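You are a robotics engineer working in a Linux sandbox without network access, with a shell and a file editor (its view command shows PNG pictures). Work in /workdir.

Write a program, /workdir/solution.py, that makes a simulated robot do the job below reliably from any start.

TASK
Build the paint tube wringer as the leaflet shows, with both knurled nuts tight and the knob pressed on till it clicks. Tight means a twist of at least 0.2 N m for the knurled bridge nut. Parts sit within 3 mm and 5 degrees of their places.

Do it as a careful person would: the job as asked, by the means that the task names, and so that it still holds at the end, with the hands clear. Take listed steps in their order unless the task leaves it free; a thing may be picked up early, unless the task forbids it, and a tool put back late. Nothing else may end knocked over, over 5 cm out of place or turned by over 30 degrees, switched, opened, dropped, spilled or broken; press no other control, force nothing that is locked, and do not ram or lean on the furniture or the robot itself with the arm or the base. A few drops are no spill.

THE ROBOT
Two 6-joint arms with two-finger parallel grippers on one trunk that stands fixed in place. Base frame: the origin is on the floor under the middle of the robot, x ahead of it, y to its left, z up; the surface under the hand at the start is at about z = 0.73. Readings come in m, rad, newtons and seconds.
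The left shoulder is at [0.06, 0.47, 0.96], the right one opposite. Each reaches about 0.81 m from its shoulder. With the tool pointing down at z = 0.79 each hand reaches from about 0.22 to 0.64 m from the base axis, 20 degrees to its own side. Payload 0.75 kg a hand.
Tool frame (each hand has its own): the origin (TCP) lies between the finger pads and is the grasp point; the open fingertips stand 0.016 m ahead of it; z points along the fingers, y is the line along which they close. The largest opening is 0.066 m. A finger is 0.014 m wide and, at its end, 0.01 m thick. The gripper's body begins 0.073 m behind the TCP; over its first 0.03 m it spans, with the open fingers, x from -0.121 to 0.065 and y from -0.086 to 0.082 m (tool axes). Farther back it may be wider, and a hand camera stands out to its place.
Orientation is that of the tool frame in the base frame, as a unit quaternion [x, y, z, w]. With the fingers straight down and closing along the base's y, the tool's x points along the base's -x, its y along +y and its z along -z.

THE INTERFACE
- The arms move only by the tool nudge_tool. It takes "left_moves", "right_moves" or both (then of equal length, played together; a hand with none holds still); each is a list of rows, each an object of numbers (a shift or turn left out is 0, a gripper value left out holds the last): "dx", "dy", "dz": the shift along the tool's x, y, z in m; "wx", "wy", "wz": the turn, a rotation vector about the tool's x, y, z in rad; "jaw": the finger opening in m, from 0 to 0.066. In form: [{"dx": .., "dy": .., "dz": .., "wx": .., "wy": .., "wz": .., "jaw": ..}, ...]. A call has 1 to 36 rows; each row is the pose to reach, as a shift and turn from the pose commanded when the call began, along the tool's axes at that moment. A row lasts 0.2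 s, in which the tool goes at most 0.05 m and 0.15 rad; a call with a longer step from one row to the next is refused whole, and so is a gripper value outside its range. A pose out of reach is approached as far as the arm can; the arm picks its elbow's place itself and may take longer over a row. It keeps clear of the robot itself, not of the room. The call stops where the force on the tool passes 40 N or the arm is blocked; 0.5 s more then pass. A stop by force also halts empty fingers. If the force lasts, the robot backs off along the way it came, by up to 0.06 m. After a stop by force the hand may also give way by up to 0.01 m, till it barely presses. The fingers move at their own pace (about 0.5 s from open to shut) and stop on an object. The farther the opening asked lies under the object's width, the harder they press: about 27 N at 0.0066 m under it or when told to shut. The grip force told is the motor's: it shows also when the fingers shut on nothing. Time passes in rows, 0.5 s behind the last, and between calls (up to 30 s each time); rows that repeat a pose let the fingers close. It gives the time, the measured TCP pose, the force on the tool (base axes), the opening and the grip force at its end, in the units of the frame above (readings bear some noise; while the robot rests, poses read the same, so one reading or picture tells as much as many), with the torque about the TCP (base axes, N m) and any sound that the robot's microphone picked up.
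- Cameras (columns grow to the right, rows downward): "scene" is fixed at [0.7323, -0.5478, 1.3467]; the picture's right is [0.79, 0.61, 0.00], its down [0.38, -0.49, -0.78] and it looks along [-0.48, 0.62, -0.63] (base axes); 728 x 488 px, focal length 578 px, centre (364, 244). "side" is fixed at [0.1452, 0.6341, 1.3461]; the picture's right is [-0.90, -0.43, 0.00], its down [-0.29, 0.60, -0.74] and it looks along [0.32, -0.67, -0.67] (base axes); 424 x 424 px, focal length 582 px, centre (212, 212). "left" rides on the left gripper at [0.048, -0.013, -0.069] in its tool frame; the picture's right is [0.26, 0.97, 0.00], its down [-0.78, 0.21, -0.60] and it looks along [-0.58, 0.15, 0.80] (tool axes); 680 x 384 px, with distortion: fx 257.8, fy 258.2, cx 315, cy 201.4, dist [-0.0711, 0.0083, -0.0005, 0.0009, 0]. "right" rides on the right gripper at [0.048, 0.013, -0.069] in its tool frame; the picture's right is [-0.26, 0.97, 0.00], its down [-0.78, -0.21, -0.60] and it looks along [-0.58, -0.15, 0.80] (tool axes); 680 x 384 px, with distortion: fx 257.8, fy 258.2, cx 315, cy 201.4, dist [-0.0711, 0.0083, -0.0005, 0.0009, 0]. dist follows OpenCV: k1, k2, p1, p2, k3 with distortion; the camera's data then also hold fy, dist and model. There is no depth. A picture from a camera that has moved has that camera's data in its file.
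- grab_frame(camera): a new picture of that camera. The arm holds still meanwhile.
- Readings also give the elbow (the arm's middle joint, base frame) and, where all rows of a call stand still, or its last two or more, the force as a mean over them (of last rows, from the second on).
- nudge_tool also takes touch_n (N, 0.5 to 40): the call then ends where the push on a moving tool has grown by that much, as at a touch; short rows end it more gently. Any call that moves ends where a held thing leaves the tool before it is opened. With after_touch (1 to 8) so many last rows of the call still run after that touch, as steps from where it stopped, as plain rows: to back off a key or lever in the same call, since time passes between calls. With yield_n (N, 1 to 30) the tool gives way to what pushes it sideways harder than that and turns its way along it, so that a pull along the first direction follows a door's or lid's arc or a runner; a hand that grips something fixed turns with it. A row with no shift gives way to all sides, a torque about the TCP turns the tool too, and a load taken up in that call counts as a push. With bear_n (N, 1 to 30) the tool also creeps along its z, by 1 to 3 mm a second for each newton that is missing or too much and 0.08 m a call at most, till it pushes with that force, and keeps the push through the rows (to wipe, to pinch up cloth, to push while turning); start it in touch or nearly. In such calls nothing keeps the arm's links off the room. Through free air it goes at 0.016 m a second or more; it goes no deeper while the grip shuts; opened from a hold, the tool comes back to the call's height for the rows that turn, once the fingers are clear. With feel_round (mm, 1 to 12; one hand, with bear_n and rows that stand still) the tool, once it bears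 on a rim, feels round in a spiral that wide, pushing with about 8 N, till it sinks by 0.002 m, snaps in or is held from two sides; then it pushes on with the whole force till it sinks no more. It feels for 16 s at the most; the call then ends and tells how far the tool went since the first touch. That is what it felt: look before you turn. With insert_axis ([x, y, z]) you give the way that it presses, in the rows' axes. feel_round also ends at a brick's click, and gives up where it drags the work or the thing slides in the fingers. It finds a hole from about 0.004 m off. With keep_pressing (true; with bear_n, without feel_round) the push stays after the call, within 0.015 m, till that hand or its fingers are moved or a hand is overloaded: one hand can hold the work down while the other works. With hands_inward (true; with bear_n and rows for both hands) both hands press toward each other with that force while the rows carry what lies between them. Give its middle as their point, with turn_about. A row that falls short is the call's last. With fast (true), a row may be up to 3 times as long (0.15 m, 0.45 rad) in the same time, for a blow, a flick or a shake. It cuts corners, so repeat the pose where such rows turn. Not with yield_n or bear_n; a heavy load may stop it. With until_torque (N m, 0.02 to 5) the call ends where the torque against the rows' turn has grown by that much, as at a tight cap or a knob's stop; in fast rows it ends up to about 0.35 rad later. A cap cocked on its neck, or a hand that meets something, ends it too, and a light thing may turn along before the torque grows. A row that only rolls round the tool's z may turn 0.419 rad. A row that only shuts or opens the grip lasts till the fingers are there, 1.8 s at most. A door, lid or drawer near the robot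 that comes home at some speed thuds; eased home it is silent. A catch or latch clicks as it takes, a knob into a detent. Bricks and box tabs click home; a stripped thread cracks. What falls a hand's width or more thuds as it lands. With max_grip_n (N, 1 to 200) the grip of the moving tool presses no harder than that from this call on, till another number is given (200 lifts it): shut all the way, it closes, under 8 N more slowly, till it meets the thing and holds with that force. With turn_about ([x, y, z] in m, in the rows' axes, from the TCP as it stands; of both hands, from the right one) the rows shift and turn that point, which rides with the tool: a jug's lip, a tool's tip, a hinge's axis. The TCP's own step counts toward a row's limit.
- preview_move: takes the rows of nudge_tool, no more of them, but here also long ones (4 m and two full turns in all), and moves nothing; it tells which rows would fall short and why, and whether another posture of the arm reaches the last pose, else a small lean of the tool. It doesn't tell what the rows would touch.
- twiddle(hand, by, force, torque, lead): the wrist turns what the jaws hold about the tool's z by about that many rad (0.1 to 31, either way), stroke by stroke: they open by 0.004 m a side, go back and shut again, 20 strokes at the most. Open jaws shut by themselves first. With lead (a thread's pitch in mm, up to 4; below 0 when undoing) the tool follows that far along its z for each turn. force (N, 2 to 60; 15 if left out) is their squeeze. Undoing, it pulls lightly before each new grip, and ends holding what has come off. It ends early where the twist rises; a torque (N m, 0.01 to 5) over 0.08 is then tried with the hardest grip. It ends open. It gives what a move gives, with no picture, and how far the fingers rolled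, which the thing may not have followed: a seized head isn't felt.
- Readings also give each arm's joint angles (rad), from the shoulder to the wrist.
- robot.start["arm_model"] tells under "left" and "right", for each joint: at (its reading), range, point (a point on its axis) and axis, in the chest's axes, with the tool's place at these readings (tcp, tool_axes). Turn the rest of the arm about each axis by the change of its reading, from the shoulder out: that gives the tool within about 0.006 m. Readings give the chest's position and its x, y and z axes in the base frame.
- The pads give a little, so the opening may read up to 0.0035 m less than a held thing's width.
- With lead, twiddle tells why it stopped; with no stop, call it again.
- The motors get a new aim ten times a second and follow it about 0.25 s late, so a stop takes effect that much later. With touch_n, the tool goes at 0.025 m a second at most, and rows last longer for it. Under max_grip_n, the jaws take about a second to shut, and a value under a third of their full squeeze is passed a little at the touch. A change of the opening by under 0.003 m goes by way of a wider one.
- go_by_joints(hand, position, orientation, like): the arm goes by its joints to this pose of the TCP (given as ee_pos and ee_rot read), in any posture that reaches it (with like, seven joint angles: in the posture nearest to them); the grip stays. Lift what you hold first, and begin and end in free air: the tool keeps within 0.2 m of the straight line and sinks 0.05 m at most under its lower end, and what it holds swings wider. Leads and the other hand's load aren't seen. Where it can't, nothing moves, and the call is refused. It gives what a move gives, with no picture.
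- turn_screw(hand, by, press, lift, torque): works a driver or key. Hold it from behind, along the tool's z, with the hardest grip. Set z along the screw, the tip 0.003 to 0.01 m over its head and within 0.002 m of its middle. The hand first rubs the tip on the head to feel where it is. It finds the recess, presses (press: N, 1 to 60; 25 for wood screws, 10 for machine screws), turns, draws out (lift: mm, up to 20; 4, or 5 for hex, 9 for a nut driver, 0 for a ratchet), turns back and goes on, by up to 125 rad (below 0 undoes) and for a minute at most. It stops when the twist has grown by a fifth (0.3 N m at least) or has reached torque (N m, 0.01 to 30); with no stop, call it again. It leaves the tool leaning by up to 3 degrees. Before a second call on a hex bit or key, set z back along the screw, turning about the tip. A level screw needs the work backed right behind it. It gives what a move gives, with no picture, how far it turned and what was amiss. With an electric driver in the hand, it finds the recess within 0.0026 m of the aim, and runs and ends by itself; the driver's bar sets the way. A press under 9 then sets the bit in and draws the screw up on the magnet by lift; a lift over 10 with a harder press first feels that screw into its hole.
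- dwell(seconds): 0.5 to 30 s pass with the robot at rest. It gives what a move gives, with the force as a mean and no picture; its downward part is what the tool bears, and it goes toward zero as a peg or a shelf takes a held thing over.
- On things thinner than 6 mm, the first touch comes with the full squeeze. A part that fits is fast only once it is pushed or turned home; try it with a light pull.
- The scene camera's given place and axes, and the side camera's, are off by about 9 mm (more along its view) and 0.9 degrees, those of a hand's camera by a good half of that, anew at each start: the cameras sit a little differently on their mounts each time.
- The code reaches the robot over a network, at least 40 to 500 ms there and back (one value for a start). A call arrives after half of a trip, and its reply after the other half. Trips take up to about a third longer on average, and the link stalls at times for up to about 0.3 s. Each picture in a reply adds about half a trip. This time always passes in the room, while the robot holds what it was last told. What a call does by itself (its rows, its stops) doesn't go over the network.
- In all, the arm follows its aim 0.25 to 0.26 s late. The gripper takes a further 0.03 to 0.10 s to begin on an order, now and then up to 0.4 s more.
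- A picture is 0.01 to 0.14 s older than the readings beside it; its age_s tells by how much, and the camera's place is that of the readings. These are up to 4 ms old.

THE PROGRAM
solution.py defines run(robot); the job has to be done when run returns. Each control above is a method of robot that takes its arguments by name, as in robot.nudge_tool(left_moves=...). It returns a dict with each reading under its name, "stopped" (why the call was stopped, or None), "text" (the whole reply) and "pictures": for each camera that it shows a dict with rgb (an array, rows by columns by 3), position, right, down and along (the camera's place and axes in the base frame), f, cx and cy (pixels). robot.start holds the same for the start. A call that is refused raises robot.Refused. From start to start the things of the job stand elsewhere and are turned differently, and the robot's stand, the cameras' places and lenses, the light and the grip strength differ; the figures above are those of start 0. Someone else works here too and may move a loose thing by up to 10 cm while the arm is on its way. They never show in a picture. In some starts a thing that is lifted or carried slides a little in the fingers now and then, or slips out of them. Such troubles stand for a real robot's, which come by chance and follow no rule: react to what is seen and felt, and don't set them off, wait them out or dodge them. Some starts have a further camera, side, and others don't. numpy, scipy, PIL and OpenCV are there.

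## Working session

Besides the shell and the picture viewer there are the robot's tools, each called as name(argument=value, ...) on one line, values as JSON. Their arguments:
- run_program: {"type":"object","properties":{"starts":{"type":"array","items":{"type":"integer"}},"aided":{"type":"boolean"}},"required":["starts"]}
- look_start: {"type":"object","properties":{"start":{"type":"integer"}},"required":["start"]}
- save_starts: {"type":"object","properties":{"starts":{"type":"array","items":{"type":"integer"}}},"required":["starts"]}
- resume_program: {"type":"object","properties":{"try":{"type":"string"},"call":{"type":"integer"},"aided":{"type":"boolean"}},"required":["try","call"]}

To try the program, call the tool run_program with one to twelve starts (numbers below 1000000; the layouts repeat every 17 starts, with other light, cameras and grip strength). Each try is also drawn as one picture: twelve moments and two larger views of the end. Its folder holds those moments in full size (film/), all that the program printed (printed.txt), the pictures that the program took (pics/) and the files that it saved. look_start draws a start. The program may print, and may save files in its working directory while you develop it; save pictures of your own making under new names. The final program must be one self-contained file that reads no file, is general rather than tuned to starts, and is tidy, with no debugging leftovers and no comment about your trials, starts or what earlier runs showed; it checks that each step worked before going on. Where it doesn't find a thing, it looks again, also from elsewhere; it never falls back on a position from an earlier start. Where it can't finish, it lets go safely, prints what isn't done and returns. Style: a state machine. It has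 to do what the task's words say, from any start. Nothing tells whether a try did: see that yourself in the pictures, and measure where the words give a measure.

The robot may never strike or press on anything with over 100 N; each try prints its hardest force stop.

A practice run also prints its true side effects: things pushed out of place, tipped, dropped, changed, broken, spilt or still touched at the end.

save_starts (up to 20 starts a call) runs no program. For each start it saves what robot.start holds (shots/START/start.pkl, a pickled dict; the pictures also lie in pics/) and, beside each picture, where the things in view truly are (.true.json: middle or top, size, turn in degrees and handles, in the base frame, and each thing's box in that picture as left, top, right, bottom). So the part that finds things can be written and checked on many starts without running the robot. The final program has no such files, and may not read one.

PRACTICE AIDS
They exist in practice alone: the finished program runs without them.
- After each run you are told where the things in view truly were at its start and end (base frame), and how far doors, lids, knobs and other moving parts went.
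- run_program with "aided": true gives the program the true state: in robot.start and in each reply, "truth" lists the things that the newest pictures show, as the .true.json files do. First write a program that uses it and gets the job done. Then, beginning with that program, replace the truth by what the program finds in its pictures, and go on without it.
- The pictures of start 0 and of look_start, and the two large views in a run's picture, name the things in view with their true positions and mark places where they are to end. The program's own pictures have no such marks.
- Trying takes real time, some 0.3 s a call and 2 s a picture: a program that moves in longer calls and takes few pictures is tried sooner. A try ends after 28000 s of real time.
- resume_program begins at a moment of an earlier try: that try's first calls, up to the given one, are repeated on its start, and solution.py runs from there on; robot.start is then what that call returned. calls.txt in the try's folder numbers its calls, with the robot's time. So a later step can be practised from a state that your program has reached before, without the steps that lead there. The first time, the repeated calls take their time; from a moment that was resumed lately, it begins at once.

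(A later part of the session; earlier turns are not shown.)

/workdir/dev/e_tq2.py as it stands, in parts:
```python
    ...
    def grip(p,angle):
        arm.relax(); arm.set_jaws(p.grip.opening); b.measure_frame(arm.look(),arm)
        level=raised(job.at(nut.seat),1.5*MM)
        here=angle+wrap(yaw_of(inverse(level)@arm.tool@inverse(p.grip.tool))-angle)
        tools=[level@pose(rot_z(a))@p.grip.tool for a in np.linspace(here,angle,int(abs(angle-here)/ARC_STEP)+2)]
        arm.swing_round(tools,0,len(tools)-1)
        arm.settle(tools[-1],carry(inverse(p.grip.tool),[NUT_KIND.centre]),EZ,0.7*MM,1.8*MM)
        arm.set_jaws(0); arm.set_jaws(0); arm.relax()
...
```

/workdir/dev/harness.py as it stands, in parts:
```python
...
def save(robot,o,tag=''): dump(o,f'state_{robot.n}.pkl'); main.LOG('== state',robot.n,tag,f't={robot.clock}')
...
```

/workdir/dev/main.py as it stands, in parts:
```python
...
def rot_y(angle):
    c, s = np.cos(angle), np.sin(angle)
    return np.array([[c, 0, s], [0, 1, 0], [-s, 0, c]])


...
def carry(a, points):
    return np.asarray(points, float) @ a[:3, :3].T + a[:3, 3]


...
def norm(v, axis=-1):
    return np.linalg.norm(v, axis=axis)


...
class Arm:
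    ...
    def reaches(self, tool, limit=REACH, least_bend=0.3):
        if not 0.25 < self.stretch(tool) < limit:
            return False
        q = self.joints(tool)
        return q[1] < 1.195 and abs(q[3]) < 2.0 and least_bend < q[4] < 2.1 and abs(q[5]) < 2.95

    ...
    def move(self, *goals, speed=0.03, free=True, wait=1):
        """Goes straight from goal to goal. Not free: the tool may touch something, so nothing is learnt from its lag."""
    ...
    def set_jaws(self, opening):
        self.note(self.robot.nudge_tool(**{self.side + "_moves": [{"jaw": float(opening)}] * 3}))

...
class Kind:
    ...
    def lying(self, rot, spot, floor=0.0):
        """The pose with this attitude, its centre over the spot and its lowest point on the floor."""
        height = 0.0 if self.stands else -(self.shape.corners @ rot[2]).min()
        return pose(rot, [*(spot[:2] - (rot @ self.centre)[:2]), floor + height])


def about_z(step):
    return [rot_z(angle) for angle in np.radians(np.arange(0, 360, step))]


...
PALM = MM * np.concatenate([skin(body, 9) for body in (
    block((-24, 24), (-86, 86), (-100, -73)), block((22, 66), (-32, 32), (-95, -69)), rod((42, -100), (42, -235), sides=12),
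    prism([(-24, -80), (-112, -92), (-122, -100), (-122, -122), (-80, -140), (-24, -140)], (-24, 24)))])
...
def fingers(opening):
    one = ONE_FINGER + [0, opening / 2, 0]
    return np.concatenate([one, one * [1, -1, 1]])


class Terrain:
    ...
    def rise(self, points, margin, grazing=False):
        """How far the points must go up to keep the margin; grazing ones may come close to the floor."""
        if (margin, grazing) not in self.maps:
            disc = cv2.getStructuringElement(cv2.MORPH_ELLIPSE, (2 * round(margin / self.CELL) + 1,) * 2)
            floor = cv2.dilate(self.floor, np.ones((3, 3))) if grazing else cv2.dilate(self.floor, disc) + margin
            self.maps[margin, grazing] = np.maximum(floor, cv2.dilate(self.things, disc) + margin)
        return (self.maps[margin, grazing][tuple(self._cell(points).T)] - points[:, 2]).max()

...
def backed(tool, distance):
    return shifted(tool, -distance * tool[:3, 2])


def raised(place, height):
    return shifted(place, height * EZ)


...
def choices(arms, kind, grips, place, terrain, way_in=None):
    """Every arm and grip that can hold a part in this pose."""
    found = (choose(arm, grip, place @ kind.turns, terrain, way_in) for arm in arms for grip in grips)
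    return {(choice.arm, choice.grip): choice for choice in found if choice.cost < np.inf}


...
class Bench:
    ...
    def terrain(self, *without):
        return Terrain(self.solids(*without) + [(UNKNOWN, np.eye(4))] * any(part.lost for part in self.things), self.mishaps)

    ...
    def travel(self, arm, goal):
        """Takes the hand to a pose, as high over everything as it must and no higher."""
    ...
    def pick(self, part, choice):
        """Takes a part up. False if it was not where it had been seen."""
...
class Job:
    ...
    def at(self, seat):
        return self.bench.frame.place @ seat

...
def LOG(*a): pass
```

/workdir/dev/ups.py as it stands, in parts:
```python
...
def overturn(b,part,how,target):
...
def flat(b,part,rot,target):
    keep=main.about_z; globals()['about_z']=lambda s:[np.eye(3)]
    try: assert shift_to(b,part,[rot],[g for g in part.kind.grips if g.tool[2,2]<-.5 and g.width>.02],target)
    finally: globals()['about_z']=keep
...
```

View /workdir/start0/pics/000_scene.png

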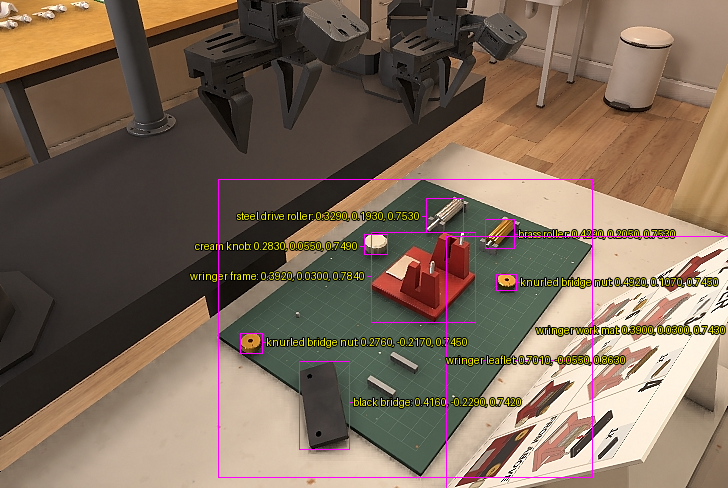

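View /workdir/runs/049_start142/film.png

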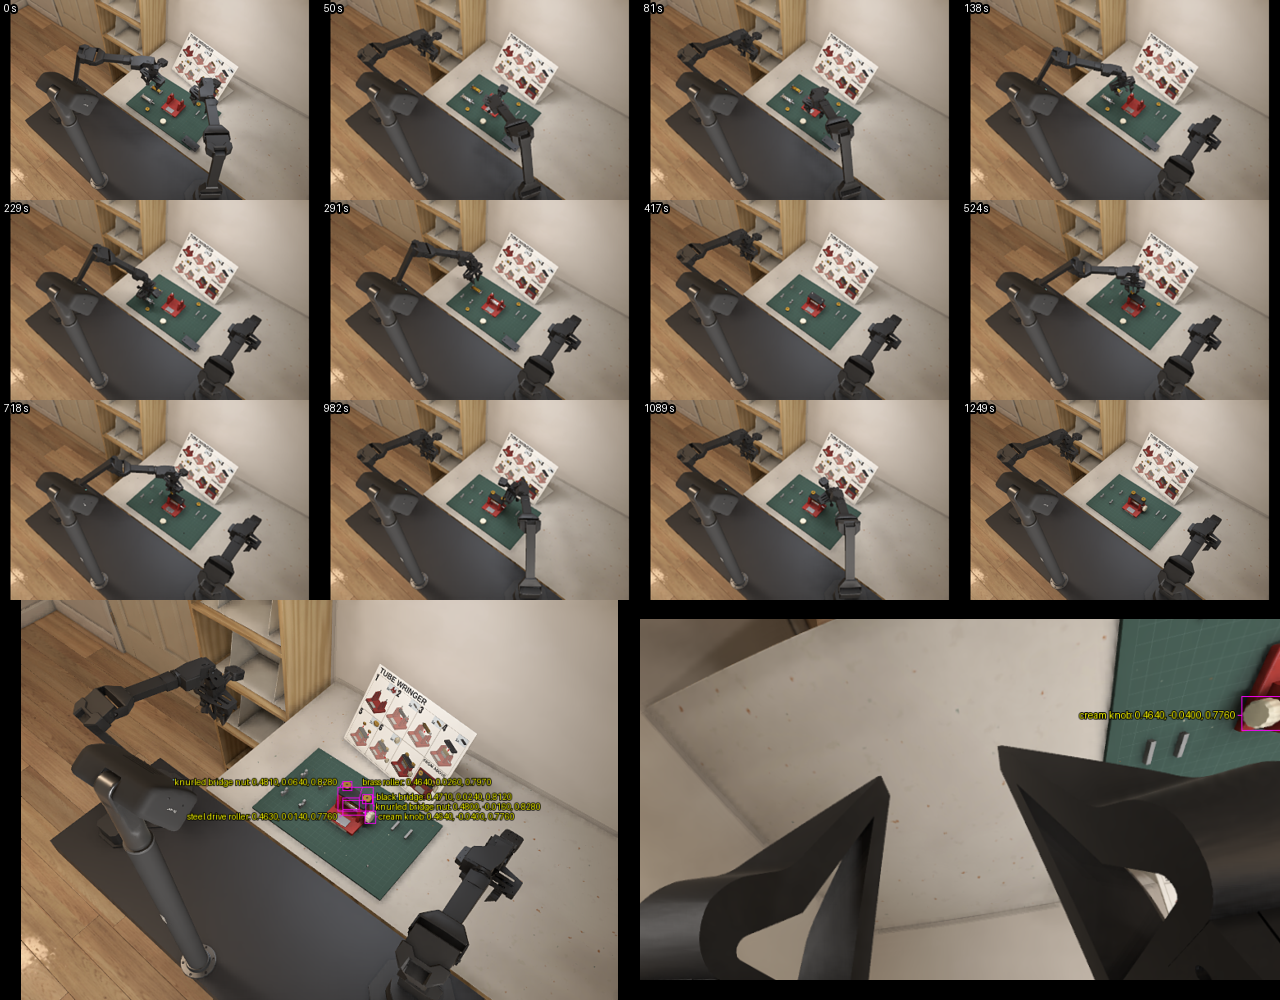

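```bash
cd /workdir/dev; cat fm.py; python3 fm.py "049*" | cut -c1-260
```

```text
# frame movements per run: big corrections and the sum per state
import sys,glob,re,numpy as np
for f in sorted(glob.glob(f'/workdir/runs/{sys.argv[1]}/log.txt')):
    o=''; tot=np.zeros(3); name='look'
    for l in list(open(f))+['0 == state 0 end end']:
        w=l.split()
        if len(w)<2: continue
        if w[1]=='frame':
            g=[float(x) for x in re.search(r'\[(.*)\]',l).group(1).replace('|',' ').split()]; tot+=[g[0],g[1],g[5]]
        if w[1]=='==':
            if np.abs(tot).max()>0.9: o+=f' {name}({tot[0]:.1f},{tot[1]:.1f},{tot[2]:.1f}°)'
            tot[:]=0; name=w[4][:5]+'-'+w[5][:5]
    print(f.split('/')[3][9:],o)
142  run_n-left(1.7,-0.2,-0.4°) run_n-right(2.6,-5.3,1.4°)
143 
144 
145  run_n-left(1.3,0.6,0.2°)
146 
147  run_n-left(2.2,-0.8,-1.6°) run_n-right(0.4,0.4,-1.1°) tight-right(-0.9,-1.4,-1.1°)
149  run_n-left(-0.0,1.3,1.4°) tight-left(-1.0,0.6,0.8°)
151  start-left(0.0,-1.1,-1.2°) run_n-left(0.4,0.7,1.0°) tight-left(0.4,0.9,0.0°) run_n-right(2.7,-2.1,3.1°) tight-right(-1.0,0.1,-0.1°)
154  run_n-left(1.6,0.3,-0.2°) run_n-right(1.2,-3.0,-0.6°) press-knob(-0.3,-1.1,0.4°)
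155  run_n-left(1.5,0.2,-0.0°) run_n-right(-3.2,-1.3,-3.4°) tight-right(-1.0,-0.6,-0.3°)
162  run_n-right(-0.9,-0.6,-0.9°) press-knob(0.1,-0.3,-1.0°)
163 
```

```bash
cd /workdir; for s in 142 155; do echo $s; awk '/== state/{on=($5=="run_nut_down" && $6=="right")} on' runs/049_start$s/log.txt | grep -E "arc|stroke|frame" | cut -c1-110 | awk '{ if ($2=="frame") print "      F",$3,$4,$5,$7; else printf "%s\n", $0}' | tail -42; done
```

```text
142
591 stroke 0.81 0.437 [-0.4 -0.2 -0.4|-0.0 0.0 -0.2] 26.3 0.04 False
592 stroke 0.945 0.416 [-0.3 -0.2 -0.3|-0.1 0.1 -0.2] 26.3 0.02 False
593 stroke 1.08 0.394 [-0.3 -0.5 -0.5|0.2 -0.1 -0.1] 26.3 0.04 False
594 stroke 1.21 0.373 [-0.4 -0.7 -0.2|0.1 -0.1 -0.4] 26.3 0.03 False
595 stroke 1.35 0.351 [-0.5 -0.6 -0.4|0.0 0.0 0.0] 26.3 0.04 False
596 stroke 1.49 0.33 [-0.5 -0.9 -0.3|0.2 -0.3 -0.0] 26.3 0.06 False
597 stroke 1.62 0.308 [-0.3 -0.7 -0.0|0.0 -0.2 -0.3] 26.3 0.04 False
598 stroke 1.76 0.287 [-0.6 -0.7 0.1|0.0 -0.2 -0.2] 26.3 0.05 False
599 stroke 1.89 0.266 [-0.5 -0.6 -0.0|0.1 -0.0 -0.5] 26.3 0.08 False
600 stroke 2.03 0.244 [-0.7 -0.6 -0.1|0.2 -0.4 -0.2] 26.3 0.09 False
      F [-0.3 -0.3 0.1|0.0 -0.3]
610 stroke 0.135 0.223 [0.0 -0.2 -0.3|0.1 -0.1 -0.0] 26 0.06 False
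611 stroke 0.27 0.201 [0.1 -0.2 -0.4|-0.2 0.0 0.1] 26 0.11 False
612 stroke 0.405 0.18 [0.2 -0.1 -0.1|0.1 -0.1 0.0] 26 0.06 False
613 stroke 0.54 0.158 [0.2 -0.0 -0.2|-0.1 -0.1 0.1] 26 0.09 False
614 stroke 0.675 0.137 [-0.2 -0.1 -0.3|-0.0 -0.1 -0.1] 26 0.03 False
615 stroke 0.81 0.115 [-0.1 -0.1 -0.3|0.2 -0.1 -0.1] 26 0.04 False
616 stroke 0.945 0.0936 [-0.1 -0.1 -0.3|0.2 -0.3 -0.1] 26 0.03 False
617 stroke 1.08 0.0722 [-0.6 -1.0 -0.1|-0.1 -0.1 -0.1] 26 -0.02 False
618 stroke 1.21 0.0507 [-0.8 -1.5 0.0|-0.1 0.2 -0.4] 26 0.05 False
619 stroke 1.35 0.0292 [-0.8 -1.4 -0.1|0.1 0.0 -0.3] 26 0.04 False
620 stroke 1.49 0.0077 [-0.7 -1.3 -0.0|-0.2 0.2 -0.4] 26 0.06 False
621 stroke 1.62 -0.0138 [-0.7 -1.5 -0.1|0.0 0.1 -0.3] 26 0.04 False
622 stroke 1.76 -0.0353 [-0.6 -1.4 -0.1|-0.2 0.1 -0.4] 26 0.07 False
623 stroke 1.89 -0.0568 [-0.6 -1.2 -0.2|-0.2 0.2 -0.5] 26 0.05 False
624 stroke 2.03 -0.0782 [-0.4 -1.5 0.1|-0.0 0.2 0.1] 26 0.04 False
      F [0.0 -1.0 0.0|0.0 -0.6]
633 stroke 0.135 -0.0997 [-0.1 -0.3 0.0|-0.2 0.1 0.3] 26.1 0.08 False
634 stroke 0.27 -0.121 [-0.2 -0.3 -0.2|0.1 -0.1 -0.1] 26.1 0.09 False
635 stroke 0.405 -0.143 [-0.1 -0.3 -0.3|-0.1 -0.1 0.2] 26.1 0.07 False
636 stroke 0.54 -0.164 [-0.3 -0.3 -0.3|-0.0 -0.1 -0.0] 26.1 0.04 False
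637 stroke 0.675 -0.186 [-0.3 -0.3 -0.3|-0.2 0.1 0.1] 26.1 0.04 False
638 stroke 0.81 -0.207 [-0.0 -0.2 -0.4|0.0 -0.2 -0.4] 26.1 0.06 False
639 stroke 0.945 -0.229 [-0.0 -0.3 -0.4|0.0 -0.2 -0.2] 26.1 0.04 False
640 stroke 1.08 -0.25 [0.1 -0.5 -0.3|-0.2 0.0 -0.1] 26 0.02 False
641 stroke 1.21 -0.272 [-0.3 -0.7 -0.4|-0.2 -0.0 -0.2] 25.9 0.04 False
642 stroke 1.35 -0.293 [-0.2 -0.5 -0.3|-0.1 0.0 -0.2] 25.8 0.09 False
643 stroke 1.49 -0.315 [-0.2 -0.5 -0.2|-0.3 -0.1 0.1] 25.7 0.12 False
644 stroke 1.62 -0.336 [-0.1 -0.4 -0.2|-0.3 -0.0 0.3] 25.7 0.23 False
645 stroke 1.76 -0.358 [-0.4 -0.5 0.0|-0.3 0.0 0.5] 25.9 0.23 False
646 stroke 1.89 -0.379 [0.2 -0.5 -0.1|-0.2 -0.2 0.4] 26.3 0.2 True
      F [0.6 -0.7 -0.1|-0.0 0.5]
155
568 stroke 1.89 2.09 [-1.2 -1.5 0.6|0.2 -0.8 -0.6] 25.9 0.11 False
577 stroke 1.89 1.79 [-1.6 -1.7 0.3|0.2 -0.4 -0.8] 26.2 0.11 False
584 stroke 1.89 1.49 [-1.7 -1.3 0.5|0.4 -0.3 -0.6] 25.7 0.1 False
      F [-0.1 -0.2 -0.2|0.0 -0.4]
592 stroke 1.89 1.19 [-0.8 -0.9 0.1|0.2 -0.2 -0.3] 26.3 0.04 False
600 stroke 1.75 0.907 [-1.0 -1.5 0.7|0.0 -0.4 -0.3] 26.3 0.09 False
601 stroke 1.89 0.886 [-1.0 -1.3 0.8|0.2 -0.4 -0.2] 26.3 0.08 False
      F [-0.1 -0.0 -0.1|0.0 -0.1]
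609 stroke 0.135 0.864 [-0.0 -0.1 -0.2|-0.0 0.1 -0.0] 25.8 0.06 False
610 stroke 0.27 0.843 [-0.2 -0.3 -0.1|0.1 -0.3 0.3] 25.8 0.12 False
611 stroke 0.405 0.821 [-0.1 -0.4 -0.2|0.1 -0.2 0.1] 25.8 0.08 False
612 stroke 0.54 0.8 [-0.4 -0.6 -0.2|0.1 -0.1 0.0] 25.8 0.07 False
613 stroke 0.675 0.778 [0.1 -0.6 0.1|0.2 -0.3 -0.5] 25.8 0.06 False
614 stroke 0.81 0.757 [-0.3 -0.6 -0.1|0.3 -0.3 -0.3] 25.8 0.04 False
615 stroke 0.945 0.735 [-0.7 -0.6 0.3|0.4 -0.3 -0.2] 25.8 0.03 False
616 stroke 1.08 0.714 [-0.6 -0.8 0.0|0.2 -0.4 -0.5] 25.8 0.05 False
617 stroke 1.22 0.692 [-0.7 -1.0 -0.0|0.2 -0.4 -0.4] 25.8 0.05 False
618 stroke 1.35 0.671 [-0.6 -1.0 0.0|0.3 -0.4 -0.5] 25.8 0.05 False
619 stroke 1.49 0.649 [-0.7 -0.7 0.2|0.1 -0.4 -0.4] 25.8 0.05 False
620 stroke 1.62 0.628 [-1.1 -1.0 0.1|0.2 -0.3 -0.3] 25.8 0.09 False
621 stroke 1.75 0.606 [-1.2 -0.8 0.2|0.2 -0.5 -0.1] 25.8 0.09 False
622 stroke 1.89 0.585 [-1.4 -1.1 -0.0|0.4 -0.6 -0.6] 25.8 0.06 False
      F [-0.0 -0.0 -0.1|0.0 -0.1]
630 stroke 0.135 0.543 [-0.1 -0.1 -0.2|-0.0 -0.1 0.0] 26.4 0.06 False
631 stroke 0.27 0.521 [-0.3 -0.3 -0.2|0.0 -0.3 0.4] 26.4 0.06 False
632 stroke 0.405 0.5 [-0.3 -0.4 -0.0|0.0 -0.2 0.2] 26.4 0.03 False
633 stroke 0.54 0.478 [-0.2 -0.2 0.0|-0.1 -0.5 0.1] 26.4 0.08 False
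634 stroke 0.675 0.457 [-0.2 -0.3 0.2|-0.0 -0.2 -0.3] 26.4 0.08 False
635 stroke 0.81 0.436 [-0.1 -0.4 0.1|0.3 -0.2 -0.3] 26.4 0 False
636 stroke 0.945 0.414 [-0.2 -0.3 0.4|0.2 -0.4 -0.4] 26.4 0.01 False
637 stroke 1.08 0.393 [-1.0 -1.2 0.4|0.5 -0.1 -0.5] 26.4 0.06 False
638 stroke 1.22 0.371 [-1.1 -1.2 0.2|0.3 -0.1 -0.5] 26.4 0.02 False
639 stroke 1.35 0.35 [-1.3 -1.0 0.3|0.2 -0.3 -0.4] 26.4 0.06 False
640 stroke 1.49 0.328 [-1.1 -1.0 0.1|0.2 -0.3 -0.2] 26.4 0.08 False
641 stroke 1.62 0.307 [-1.5 -1.1 0.4|0.2 -0.3 -0.5] 26.4 0.1 False
642 stroke 1.75 0.285 [-1.6 -1.4 0.3|0.3 -0.3 -0.2] 26.4 0.12 False
643 stroke 1.89 0.264 [-1.5 -1.2 0.1|0.2 0.0 -0.3] 26.4 0.18 False
      F [-0.4 -0.1 -0.2|0.0 -0.4]
654 stroke 0.135 0.242 [-0.2 -0.0 -0.0|-0.4 -0.0 0.1] 25.8 0.18 False
655 stroke 0.27 0.221 [-0.5 -0.4 -0.2|-0.5 -0.1 0.6] 25.8 0.26 False
656 stroke 0.405 0.199 [-1.0 -0.6 0.0|-0.4 0.0 0.8] 25.7 0.3 True
      F [-0.4 -0.3 -0.2|-0.0 -0.5]
```

```bash
cd /workdir; for f in runs/04[3489]_*/log.txt; do awk -v f=$(basename $(dirname $f)) '/== state/{if($5!="recover")p=$6" "$7} /TROUBLE.*(left the|thud)/{t=1; split(p,a," "); n=a[1]} t&&$2=="found"&&($3==n||(n~/left|right/&&$4=="nut")){printf "%s %s: ",f,n; $1="";$2=""; print} t&&/== state/&&$5!="recover"{t=0}' $f; done | cut -c1-120; cat dev/ups.py
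```

```text
043_start85 left:   left nut <103.4,76.1,-0.0 y-0 t0> 0.778
043_start85 left:   right nut <-113.7,-246.7,-0.0 y-0 t0> 0.716
043_start86 bridge:   bridge <-1.6,-221.2,6.6 y-151 t16> 0.63
043_start96 left:   left nut <-145.3,-32.3,-0.0 y-0 t0> 0.751
043_start96 left:   right nut <109.1,-76.8,-0.0 y-0 t0> 0.732
044_start101 bridge:   bridge <-71.9,-107.6,6.6 y-90 t16> 0.689
044_start91 bridge:   bridge <-212.3,-408.2,31.0 y180 t43> 0.741
044_start97 bridge:   bridge <-107.8,-75.3,6.6 y-134 t16> 0.628
044_start97 bridge:   bridge <-108.9,-70.8,6.6 y-126 t16> 0.65
044_start99 bridge:   bridge <-55.1,-262.6,3.1 y-24 t13> 0.696
048_start131 left:   left nut <-100.8,-214.6,-0.0 y0 t0> 0.783
048_start131 left:   right nut <115.6,158.1,-0.0 y0 t0> 0.755
048_start131 left:   left nut <-100.9,-214.7,-0.0 y0 t0> 0.755
048_start131 left:   right nut <106.6,149.6,-0.0 y0 t0> 0.754
049_start154 bridge:   bridge <-8.9,-226.5,6.6 y-147 t16> 0.727
"""dev only: puts a part into an awkward pose on purpose, then lets the job recover"""
import sys,os,traceback; sys.path.insert(0,'/workdir/dev')
import main,go,harness as H,numpy as np
from main import *
def shift_to(b,part,rests,grips,target,look=True,then=None):
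    kind=part.kind; keep=main.onward_cost
    try:
        kind.next_rests=lambda place:[r@x for x in rests for r in about_z(45)]
        main.onward_cost=lambda arms,kind,place,l,T,lim:30*norm(place[:2,3]-target)+(50*all(choose(a,g,place@kind.turns,T).cost>6 for g in then for a in arms) if then and 30*norm(place[:2,3]-target)<lim else 0)
        for _ in range(3):
            T=b.terrain(part); picks=choices(b.arms,kind,grips,part.place,T)
            first,_=relay(b.arms,kind,part.place,cheapest(picks.values(),12),{},T)
            if first is None: return False
            if b.pick(part,first): break
        if not look: kind.overturned=lambda p:False
        b.lay_down(part,{}); return True
    finally:
        main.onward_cost=keep; kind.__dict__.pop('next_rests',0); kind.__dict__.pop('overturned',0)
def overturn(b,part,how,target):
    R=np.array([-.1,-.09]); kind=part.kind; rough=[g for g in kind.grips if g.rough and abs(g.tool[2,1])<.01]
    al=lambda g:np.degrees(np.arccos(-g.tool[2,2]))
    if kind is BRIDGE_KIND:
        ends=[grip_from_above(rot_z(s*np.pi/2),(0,a,4.5),f,46,55,l,k*s,rough=True) for s in(-1,1) for a in(-40,40) for f in(6,3.5) for l in(-45,-38,38,45) for k in(0,10) if a*s*l>0]
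        ends=[g for g in [grip_from_above(rot_z(s*np.pi/2),(0,a,4.5),f,46,55,l,rough=True) for s in(-1,1) for a in(-40,40) for f in(6,3.5) for l in(-45,-38,38,45)] if g.tool[1,2]*g.tool[1,3]<0]
        ang=np.pi-1.37 if how=='back' else np.pi/2
        kind.at_rest=lambda p:p
        def go_(): return shift_to(b,part,[turn(ang*EX),turn(-ang*EX)],ends,target if how=='back' else R,False)
        for yaw in (0,np.pi/2,.8):
            if go_(): break
            shift_to(b,part,[BRIDGE_REST],kind.grips[:728],R+[0,.03*yaw]) if 0 else flat(b,part,rot_z(yaw)@BRIDGE_REST,R)
        if how!='back':
            e=1 if how=='edge+' else -1; up=np.sign(part.place[2,1])
            g=[grip_from_above(rot_z(s*np.pi/2)@rot_y(e*np.pi/2),(-13*e,40*up,4.5),4,9,30,l,rough=True) for s in(-1,1) for l in(-50,-45,-40,40,45,50)]
            assert shift_to(b,part,[rot_y(e*np.pi/2)],g,target,False)
        del kind.at_rest
    else:
        if not shift_to(b,part,[rot_y(np.pi/2)],[g for g in rough if 36<al(g)<48],target if how=='rim' else R,True,[g for g in rough if 130<al(g)<142][::2] if how=='face' else None):
            flat(b,part,np.eye(3),R); assert shift_to(b,part,[rot_y(np.pi/2)],[g for g in rough if 36<al(g)<48],target if how=='rim' else R,True,[g for g in rough if 130<al(g)<142][::2] if how=='face' else None)
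        if how=='face': print('face',shift_to(b,part,[rot_y(np.pi)],[g for g in rough if 128<al(g)<144],target,False))
def flat(b,part,rot,target):
    keep=main.about_z; globals()['about_z']=lambda s:[np.eye(3)]
    try: assert shift_to(b,part,[rot],[g for g in part.kind.grips if g.tool[2,2]<-.5 and g.width>.02],target)
    finally: globals()['about_z']=keep
def drop(b,part,height,rng,tilt):
    picks=choices(b.arms,part.kind,part.kind.fine_grips,part.place,b.terrain(part)) or choices(b.arms,part.kind,part.kind.grips,part.place,b.terrain(part))
    first=cheapest(picks.values(),1)[0]; assert b.pick(part,first); arm=first.arm
    for _ in range(50):
        goal=pose(turn(np.r_[rng.normal(0,tilt,2),0])@arm.tool[:3,:3],arm.tool[:3,3]*[.8,.8,0]+[0,0,height])
        if arm.reaches(goal) and b.terrain().rise(carry(goal,b.outline(arm)),.01)<0: break
    b.travel(arm,goal); part.place=arm.tool@part.held; arm.set_jaws(.06); part.arm=None
def run(robot,table):
    s=int(os.getcwd().split('start')[-1].split('/')[0].split('_')[0]); order,name,how,target=table[s]
    robot=H.wrap(robot); job=Job(robot); job.look_round(); b=job.bench; H.save(robot,job,'looked')
    P={p.name:p for p in job.parts}; order=[P[n] for n in order]
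    def choose_part():
        job.part=next((p for p in order if not p.done),None)
        return job.finish if job.part is None else {NUT_KIND:job.start_nut,KNOB_KIND:job.press_on}.get(job.part.kind,job.lower_in)
    if 'nut' in name:
        nuts=[P['left nut'],P['right nut']]; pl=sorted((n.place for n in nuts),key=lambda p:-p[1,3]); nuts[0].place,nuts[1].place=pl
        job.nut_order=lambda place:(norm((place-job.at(job.part.seat))[:3,3])>.015,-norm((place-pl[1])[:3,3]))
    try:
        if how=='drop': drop(b,P[name],target[0],np.random.default_rng(s),target[1])
        else: overturn(b,P[name],how,np.array(target))
    except Exception: main.LOG(traceback.format_exc()); print('SETUP FAILED',robot.n)
    H.save(robot,job,'upset'); state=job.recover
    while state:
        if state.__name__=='choose_part': state=choose_part()
        if state.__name__=='run_nut_down': state=job.give_up
        main.LOG('== state',robot.n,state.__name__); state=job.step(state)
    print(s,name,how,'calls',robot.n,'troubles',job.troubles)
```

```bash
cd /workdir/dev; python3 - <<'X'
s=open('ups.py').read()
s=s.replace('''        job.nut_order=lambda place:(norm((place-job.at(job.part.seat))[:3,3])>.015,-norm((place-pl[1])[:3,3]))
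''','')
s=s.replace('''    H.save(robot,job,'upset'); state=job.recover
''','''    H.save(robot,job,'upset'); state=job.recover
    if 'nut' in name: job.nut_order=lambda place:(norm((place-job.at(job.part.seat))[:3,3])>.015,-norm((place-pl[1])[:3,3]))
''')
s=s.replace('''        else: overturn(''','''        elif how=='tip': tip(b,P[name],np.array(target))
        else: overturn(''')
s=s.replace('''def run(robot,table):''','''def tip(b,part,target):
    """lets the part go low over the target, turned as far over as the hand can"""
    kind=part.kind; al=lambda g:np.degrees(np.arccos(-g.tool[2,2])); R=np.array([-.1,-.09])
    for k in range(2):
        picks=choices(b.arms,kind,[g for g in kind.grips if abs(g.tool[2,1])<.01 and 47<al(g)<57],part.place,b.terrain(part))
        if picks: break
        flat(b,part,np.eye(3),R)
    def goals(c):
        for ang in np.radians(np.arange(135,95,-4)):
            for r in about_z(15):
                for h in (.015,.03):
                    for t in kind.turns:
                        tool=kind.lying(r@rot_y(ang),target,h)@t@c.grip.tool
                        if tool[2,2]<-.1 and abs(tool[2,1])<.15 and c.arm.reaches(tool,.59) and T.rise(carry(tool,PALM),.008)<0 and T.rise(carry(tool,fingers(.04)),.004)<0: yield -ang,len(seen),tool; return
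    T=b.terrain(part); seen=[]; first=min(picks.values(),key=lambda c:c.total-al(c.grip)/2)
    ang,_,goal=next(goals(first)); main.LOG('tip',np.degrees(ang),goal)
    assert b.pick(part,first); arm=first.arm
    b.travel(arm,raised(goal,.04)); arm.move(goal,speed=.006); part.place=arm.tool@part.held; arm.set_jaws(.045); part.arm=None
    arm.move(backed(arm.tool,.04),speed=.01)
def run(robot,table):''')
open('ups.py','w').write(s)
X
cat > /workdir/solution.py <<'X'
import sys; sys.path.insert(0,'/workdir/dev')
import ups
B=['bridge']; N=['bridge','left nut']
T={93:(B,'bridge','drop',(.14,.5)),85:(B,'bridge','drop',(.13,.6)),88:(B,'bridge','drop',(.13,.6)),96:(B,'bridge','drop',(.14,.6)),
   94:(N,'left nut','tip',(-.1,0.08)),95:(N,'left nut','tip',(-.1,-.08)),84:(N,'left nut','tip',(-.09,.08)),89:(N,'left nut','tip',(-.04,-.11)),90:(N,'left nut','tip',(0,-.13)),
   92:(N,'left nut','drop',(.12,.4)),98:(N,'left nut','drop',(.12,.4)),99:(N,'left nut','drop',(.12,.4))}
def run(robot): ups.run(robot,T)
X
python3 -c "import ups"
```

```text
(no output)
```

run_program(starts=[93,85,88,96,94,95,84,89,90,92,98,99])

```text
start 93: the program ran to its end; ended at 818 s after 309 calls; force stops 0; side effects: none; picture: runs/050_start93/film.png
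truly, at the start (base frame, m): steel drive roller middle [0.279, 0.293, 0.753], turned 0.0 degrees; brass roller middle [0.379, 0.305, 0.753], turned 0.0 degrees; black bridge middle [0.434, -0.037, 0.748], turned -172.0 degrees; knurled bridge nut middle [0.447, 0.026, 0.745], turned -90.0 degrees; knurled bridge nut middle [0.339, 0.033, 0.745], turned -81.0 degrees; cream knob middle [0.412, -0.101, 0.749], turned -175.0 degrees; wringer frame middle [0.342, 0.13, 0.784], turned -90.0 degrees; wringer work mat middle [0.34, 0.13, 0.743], turned -90.0 degrees; wringer leaflet middle [0.658, 0.078, 0.863], turned -100.0 degrees
truly, at the end (base frame, m): steel drive roller middle [0.279, 0.293, 0.753], turned 0.0 degrees; brass roller middle [0.379, 0.305, 0.753], turned 0.0 degrees; black bridge middle [0.367, 0.13, 0.812], turned -90.0 degrees; knurled bridge nut middle [0.447, 0.026, 0.745], turned -90.0 degrees; knurled bridge nut middle [0.338, 0.035, 0.745], turned -82.0 degrees; cream knob middle [0.412, -0.101, 0.749], turned -175.0 degrees; wringer frame middle [0.342, 0.13, 0.784], turned -90.0 degrees; wringer work mat middle [0.34, 0.13, 0.743], turned -90.0 degrees
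Trouble: the bridge left the fingers
Trouble: stopped in row 4 (right hand): the held thing left the tool; the commanded pose is now the measured one
The wringer is built.
93 bridge drop calls 309 troubles 2

start 85: the program ran to its end; ended at 448 s after 163 calls; force stops 0; side effects: none; picture: runs/050_start85/film.png
truly, at the start (base frame, m): steel drive roller middle [0.329, 0.193, 0.753], turned 0.0 degrees; brass roller middle [0.429, 0.205, 0.753], turned 0.0 degrees; black bridge middle [0.416, -0.229, 0.742], turned 139.0 degrees; knurled bridge nut middle [0.492, 0.107, 0.745], turned -39.0 degrees; knurled bridge nut middle [0.276, -0.217, 0.745], turned -24.0 degrees; cream knob middle [0.283, 0.055, 0.749], turned -48.0 degrees; wringer frame middle [0.392, 0.03, 0.784], turned -90.0 degrees; wringer work mat middle [0.39, 0.03, 0.743], turned -90.0 degrees; wringer leaflet middle [0.701, -0.055, 0.863], turned -95.0 degrees
truly, at the end (base frame, m): steel drive roller middle [0.33, 0.193, 0.753], turned 0.0 degrees; brass roller middle [0.43, 0.205, 0.753], turned 0.0 degrees; black bridge middle [0.417, 0.031, 0.812], turned -90.0 degrees; knurled bridge nut middle [0.492, 0.107, 0.745], turned -39.0 degrees; knurled bridge nut middle [0.276, -0.217, 0.745], turned -24.0 degrees; cream knob middle [0.283, 0.055, 0.749], turned -48.0 degrees
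The wringer is built.
85 bridge drop calls 163 troubles 0

start 88: the program ran to its end; ended at 438 s after 170 calls; force stops 0; side effects: none; picture: runs/050_start88/film.png
truly, at the start (base frame, m): steel drive roller middle [0.28, 0.193, 0.753], turned 0.0 degrees; brass roller middle [0.38, 0.205, 0.753], turned 0.0 degrees; black bridge middle [0.46, 0.037, 0.745], turned 67.0 degrees; knurled bridge nut middle [0.214, -0.218, 0.745], turned -92.0 degrees; knurled bridge nut middle [0.303, -0.12, 0.745], turned 69.0 degrees; cream knob middle [0.397, -0.085, 0.749], turned -129.0 degrees; wringer frame middle [0.343, 0.03, 0.784], turned -90.0 degrees; wringer work mat middle [0.34, 0.03, 0.743], turned -90.0 degrees; wringer leaflet middle [0.637, 0.118, 0.863], turned -89.0 degrees
truly, at the end (base frame, m): steel drive roller middle [0.28, 0.193, 0.753], turned 0.0 degrees; brass roller middle [0.38, 0.205, 0.753], turned 0.0 degrees; black bridge middle [0.367, 0.03, 0.812], turned -90.0 degrees; knurled bridge nut middle [0.214, -0.218, 0.745], turned -92.0 degrees; knurled bridge nut middle [0.303, -0.12, 0.745], turned 69.0 degrees; cream knob middle [0.397, -0.085, 0.749], turned -129.0 degrees
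The wringer is built.
88 bridge drop calls 170 troubles 0

start 96: the program ran to its end; ended at 465 s after 169 calls; force stops 0; side effects: none; picture: runs/050_start96/film.png
truly, at the start (base frame, m): steel drive roller middle [0.43, 0.143, 0.753], turned 0.0 degrees; brass roller middle [0.53, 0.155, 0.753], turned 0.0 degrees; black bridge middle [0.509, -0.171, 0.746], turned 122.0 degrees; knurled bridge nut middle [0.599, -0.097, 0.745], turned 52.0 degrees; knurled bridge nut middle [0.347, -0.053, 0.745], turned 133.0 degrees; cream knob middle [0.597, -0.182, 0.749], turned -157.0 degrees; wringer frame middle [0.493, -0.02, 0.784], turned -90.0 degrees; wringer work mat middle [0.49, -0.02, 0.743], turned -90.0 degrees
truly, at the end (base frame, m): steel drive roller middle [0.43, 0.143, 0.753], turned 0.0 degrees; brass roller middle [0.53, 0.155, 0.753], turned 0.0 degrees; black bridge middle [0.517, -0.02, 0.812], turned -90.0 degrees; knurled bridge nut middle [0.599, -0.097, 0.745], turned 52.0 degrees; knurled bridge nut middle [0.347, -0.053, 0.745], turned 133.0 degrees; cream knob middle [0.597, -0.182, 0.749], turned -157.0 degrees
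The wringer is built.
96 bridge drop calls 169 troubles 0

start 94: the program ran to its end; ended at 485 s after 205 calls; force stops 0; side effects: none; picture: runs/050_start94/film.png
truly, at the start (base frame, m): steel drive roller middle [0.43, 0.343, 0.753], turned 0.0 degrees; brass roller middle [0.53, 0.355, 0.753], turned 0.0 degrees; black bridge middle [0.575, -0.037, 0.745], turned -164.0 degrees; knurled bridge nut middle [0.643, 0.254, 0.745], turned 104.0 degrees; knurled bridge nut middle [0.455, -0.068, 0.745], turned 31.0 degrees; cream knob middle [0.371, -0.073, 0.749], turned -129.0 degrees; wringer frame middle [0.493, 0.18, 0.784], turned -90.0 degrees; wringer work mat middle [0.49, 0.18, 0.743], turned -90.0 degrees
truly, at the end (base frame, m): steel drive roller middle [0.43, 0.343, 0.753], turned 0.0 degrees; brass roller middle [0.53, 0.355, 0.753], turned 0.0 degrees; black bridge middle [0.517, 0.18, 0.812], turned -90.0 degrees; knurled bridge nut middle [0.527, 0.22, 0.834], turned -127.0 degrees; knurled bridge nut middle [0.455, -0.068, 0.745], turned 31.0 degrees; cream knob middle [0.371, -0.073, 0.749], turned -129.0 degrees; wringer frame middle [0.493, 0.18, 0.784], turned -90.0 degrees; wringer work mat middle [0.49, 0.18, 0.743], turned -90.0 degrees
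SETUP FAILED 82
Not done: steel roller, brass roller, left nut, right nut, knob
94 left nut tip calls 205 troubles 0

start 95: the program ran to its end; ended at 571 s after 230 calls; force stops 0; side effects: none; picture: runs/050_start95/film.png
truly, at the start (base frame, m): steel drive roller middle [0.429, 0.343, 0.753], turned 0.0 degrees; brass roller middle [0.529, 0.355, 0.753], turned 0.0 degrees; black bridge middle [0.508, 0.064, 0.745], turned -180.0 degrees; knurled bridge nut middle [0.579, 0.142, 0.745], turned -96.0 degrees; knurled bridge nut middle [0.507, -0.114, 0.737], turned 44.0 degrees; cream knob middle [0.424, -0.121, 0.741], turned 114.0 degrees; wringer frame middle [0.492, 0.18, 0.784], turned -90.0 degrees; wringer work mat middle [0.49, 0.18, 0.743], turned -90.0 degrees
truly, at the end (base frame, m): steel drive roller middle [0.429, 0.343, 0.753], turned 0.0 degrees; brass roller middle [0.529, 0.355, 0.753], turned 0.0 degrees; black bridge middle [0.517, 0.18, 0.812], turned -90.0 degrees; knurled bridge nut middle [0.527, 0.22, 0.834], turned -9.0 degrees; knurled bridge nut middle [0.507, -0.114, 0.737], turned 44.0 degrees; cream knob middle [0.424, -0.121, 0.741], turned 114.0 degrees; wringer frame middle [0.492, 0.18, 0.784], turned -90.0 degrees; wringer work mat middle [0.49, 0.18, 0.743], turned -90.0 degrees
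Trouble: a pose was out of reach
Trouble: a pose was out of reach
Trouble: a pose was out of reach
Not done: steel roller, brass roller, left nut, right nut, knob
95 left nut tip calls 230 troubles 3

start 84: the program ran to its end; ended at 966 s after 361 calls; force stops 0; side effects: none; picture: runs/050_start84/film.png
truly, at the start (base frame, m): steel drive roller middle [0.38, 0.293, 0.753], turned 0.0 degrees; brass roller middle [0.48, 0.305, 0.753], turned 0.0 degrees; black bridge middle [0.476, -0.146, 0.742], turned -86.0 degrees; knurled bridge nut middle [0.564, 0.186, 0.745], turned 178.0 degrees; knurled bridge nut middle [0.331, 0.088, 0.745], turned 36.0 degrees; cream knob middle [0.314, 0.251, 0.749], turned 142.0 degrees; wringer frame middle [0.443, 0.13, 0.784], turned -90.0 degrees; wringer work mat middle [0.44, 0.13, 0.743], turned -90.0 degrees
truly, at the end (base frame, m): steel drive roller middle [0.38, 0.293, 0.753], turned 0.0 degrees; brass roller middle [0.48, 0.305, 0.753], turned 0.0 degrees; black bridge middle [0.467, 0.129, 0.812], turned -90.0 degrees; knurled bridge nut middle [0.477, 0.17, 0.834], turned 51.0 degrees; knurled bridge nut middle [0.331, 0.088, 0.745], turned 36.0 degrees; cream knob middle [0.314, 0.251, 0.749], turned 142.0 degrees; wringer frame middle [0.443, 0.13, 0.784], turned -90.0 degrees; wringer work mat middle [0.44, 0.13, 0.743], turned -90.0 degrees
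Trouble: a pose was out of reach
Trouble: stopped in row 1 (right hand): the held thing left the tool; the commanded pose is now the measured one
Not done: steel roller, brass roller, left nut, right nut, knob
84 left nut tip calls 361 troubles 2

start 89: the program ran to its end; ended at 590 s after 221 calls; force stops 0; side effects: none; picture: runs/050_start89/film.png
truly, at the start (base frame, m): steel drive roller middle [0.329, 0.243, 0.753], turned 0.0 degrees; brass roller middle [0.429, 0.255, 0.753], turned 0.0 degrees; black bridge middle [0.485, -0.026, 0.745], turned -20.0 degrees; knurled bridge nut middle [0.378, -0.126, 0.745], turned 38.0 degrees; knurled bridge nut middle [0.244, -0.077, 0.745], turned 97.0 degrees; cream knob middle [0.292, 0.021, 0.749], turned 163.0 degrees; wringer frame middle [0.392, 0.08, 0.784], turned -90.0 degrees; wringer work mat middle [0.39, 0.08, 0.743], turned -90.0 degrees; wringer leaflet middle [0.693, 0.116, 0.863], turned -88.0 degrees
truly, at the end (base frame, m): steel drive roller middle [0.329, 0.243, 0.753], turned 0.0 degrees; brass roller middle [0.429, 0.255, 0.753], turned 0.0 degrees; black bridge middle [0.417, 0.08, 0.812], turned -90.0 degrees; knurled bridge nut middle [0.378, -0.126, 0.745], turned 38.0 degrees; knurled bridge nut middle [0.427, 0.12, 0.834], turned -172.0 degrees; cream knob middle [0.292, 0.021, 0.749], turned 163.0 degrees; wringer frame middle [0.392, 0.08, 0.784], turned -90.0 degrees
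Not done: steel roller, brass roller, left nut, right nut, knob
89 left nut tip calls 221 troubles 0

start 90: the program ran to its end; ended at 1480 s after 456 calls; force stops 0; side effects: wr nut1 on the floor; picture: runs/050_start90/film.png
truly, at the start (base frame, m): steel drive roller middle [0.28, 0.293, 0.753], turned 0.0 degrees; brass roller middle [0.38, 0.305, 0.753], turned 0.0 degrees; black bridge middle [0.373, -0.01, 0.747], turned -79.0 degrees; knurled bridge nut middle [0.476, -0.028, 0.745], turned 47.0 degrees; knurled bridge nut middle [0.278, -0.016, 0.745], turned -6.0 degrees; cream knob middle [0.298, -0.143, 0.744], turned -23.0 degrees; wringer frame middle [0.343, 0.13, 0.784], turned -90.0 degrees; wringer work mat middle [0.34, 0.13, 0.743], turned -90.0 degrees; wringer leaflet middle [0.652, 0.098, 0.863], turned -96.0 degrees
truly, at the end (base frame, m): steel drive roller middle [0.28, 0.293, 0.753], turned 0.0 degrees; brass roller middle [0.38, 0.305, 0.753], turned 0.0 degrees; black bridge middle [0.367, 0.129, 0.812], turned -90.0 degrees; knurled bridge nut middle [0.476, -0.028, 0.745], turned 47.0 degrees; knurled bridge nut middle [0.178, 0.311, 0.007], turned 24.0 degrees; cream knob middle [0.298, -0.143, 0.744], turned -23.0 degrees; wringer frame middle [0.343, 0.13, 0.784], turned -90.0 degrees; wringer work mat middle [0.34, 0.13, 0.743], turned -90.0 degrees
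Trouble: the left nut left the fingers
Trouble: the left nut left the fingers
Trouble: the left nut left the fingers
Trouble: the left nut left the fingers
Trouble: the left nut left the fingers
Not done: steel roller, brass roller, left nut, right nut, knob
90 left nut tip calls 456 troubles 5

start 92: the program ran to its end; ended at 541 s after 230 calls; force stops 0; side effects: none; picture: runs/050_start92/film.png
truly, at the start (base frame, m): steel drive roller middle [0.379, 0.093, 0.753], turned 0.0 degrees; brass roller middle [0.479, 0.105, 0.753], turned 0.0 degrees; black bridge middle [0.461, -0.232, 0.747], turned -80.0 degrees; knurled bridge nut middle [0.475, -0.336, 0.741], turned -36.0 degrees; knurled bridge nut middle [0.587, -0.089, 0.745], turned -122.0 degrees; cream knob middle [0.31, -0.27, 0.749], turned 89.0 degrees; wringer frame middle [0.443, -0.07, 0.784], turned -90.0 degrees; wringer work mat middle [0.44, -0.07, 0.743], turned -90.0 degrees
truly, at the end (base frame, m): steel drive roller middle [0.38, 0.093, 0.753], turned 0.0 degrees; brass roller middle [0.48, 0.105, 0.753], turned 0.0 degrees; black bridge middle [0.467, -0.07, 0.812], turned -90.0 degrees; knurled bridge nut middle [0.475, -0.337, 0.741], turned -36.0 degrees; knurled bridge nut middle [0.477, -0.03, 0.834], turned -113.0 degrees; cream knob middle [0.31, -0.27, 0.749], turned 89.0 degrees
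SETUP FAILED 86
Not done: steel roller, brass roller, left nut, right nut, knob
92 left nut drop calls 230 troubles 0

start 98: the program ran to its end; ended at 607 s after 223 calls; force stops 0; side effects: none; picture: runs/050_start98/film.png
truly, at the start (base frame, m): steel drive roller middle [0.33, 0.243, 0.753], turned 0.0 degrees; brass roller middle [0.43, 0.255, 0.753], turned 0.0 degrees; black bridge middle [0.486, -0.179, 0.743], turned 178.0 degrees; knurled bridge nut middle [0.375, -0.178, 0.745], turned -135.0 degrees; knurled bridge nut middle [0.53, 0.004, 0.745], turned 105.0 degrees; cream knob middle [0.323, -0.112, 0.749], turned -116.0 degrees; wringer frame middle [0.393, 0.08, 0.784], turned -90.0 degrees; wringer work mat middle [0.39, 0.08, 0.743], turned -90.0 degrees; wringer leaflet middle [0.709, 0.126, 0.863], turned -80.0 degrees
truly, at the end (base frame, m): steel drive roller middle [0.33, 0.243, 0.753], turned 0.0 degrees; brass roller middle [0.43, 0.255, 0.753], turned 0.0 degrees; black bridge middle [0.417, 0.081, 0.812], turned -90.0 degrees; knurled bridge nut middle [0.375, -0.178, 0.745], turned -135.0 degrees; knurled bridge nut middle [0.427, 0.121, 0.834], turned 73.0 degrees; cream knob middle [0.323, -0.112, 0.749], turned -116.0 degrees; wringer frame middle [0.393, 0.081, 0.784], turned -90.0 degrees
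Not done: steel roller, brass roller, left nut, right nut, knob
98 left nut drop calls 223 troubles 0

start 99: the program ran to its end; ended at 1225 s after 409 calls; force stops 0; side effects: none; picture: runs/050_start99/film.png
truly, at the start (base frame, m): steel drive roller middle [0.38, 0.193, 0.753], turned 0.0 degrees; brass roller middle [0.48, 0.205, 0.753], turned 0.0 degrees; black bridge middle [0.392, -0.234, 0.742], turned -126.0 degrees; knurled bridge nut middle [0.542, 0.128, 0.745], turned 9.0 degrees; knurled bridge nut middle [0.56, 0.065, 0.745], turned -9.0 degrees; cream knob middle [0.298, -0.117, 0.749], turned -80.0 degrees; wringer frame middle [0.443, 0.03, 0.784], turned -90.0 degrees; wringer work mat middle [0.44, 0.03, 0.743], turned -90.0 degrees
truly, at the end (base frame, m): steel drive roller middle [0.38, 0.193, 0.753], turned 0.0 degrees; brass roller middle [0.48, 0.205, 0.753], turned 0.0 degrees; black bridge middle [0.467, 0.03, 0.812], turned -91.0 degrees; knurled bridge nut middle [0.477, 0.07, 0.834], turned -121.0 degrees; knurled bridge nut middle [0.56, 0.065, 0.745], turned -9.0 degrees; cream knob middle [0.298, -0.117, 0.749], turned -81.0 degrees
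Trouble: stopped in row 11 (left hand): the held thing left the tool; the commanded pose is now the measured one
Trouble: stopped in row 7 (left hand): the held thing left the tool; the commanded pose is now the measured one
Not done: steel roller, brass roller, left nut, right nut, knob
99 left nut drop calls 409 troubles 2
```

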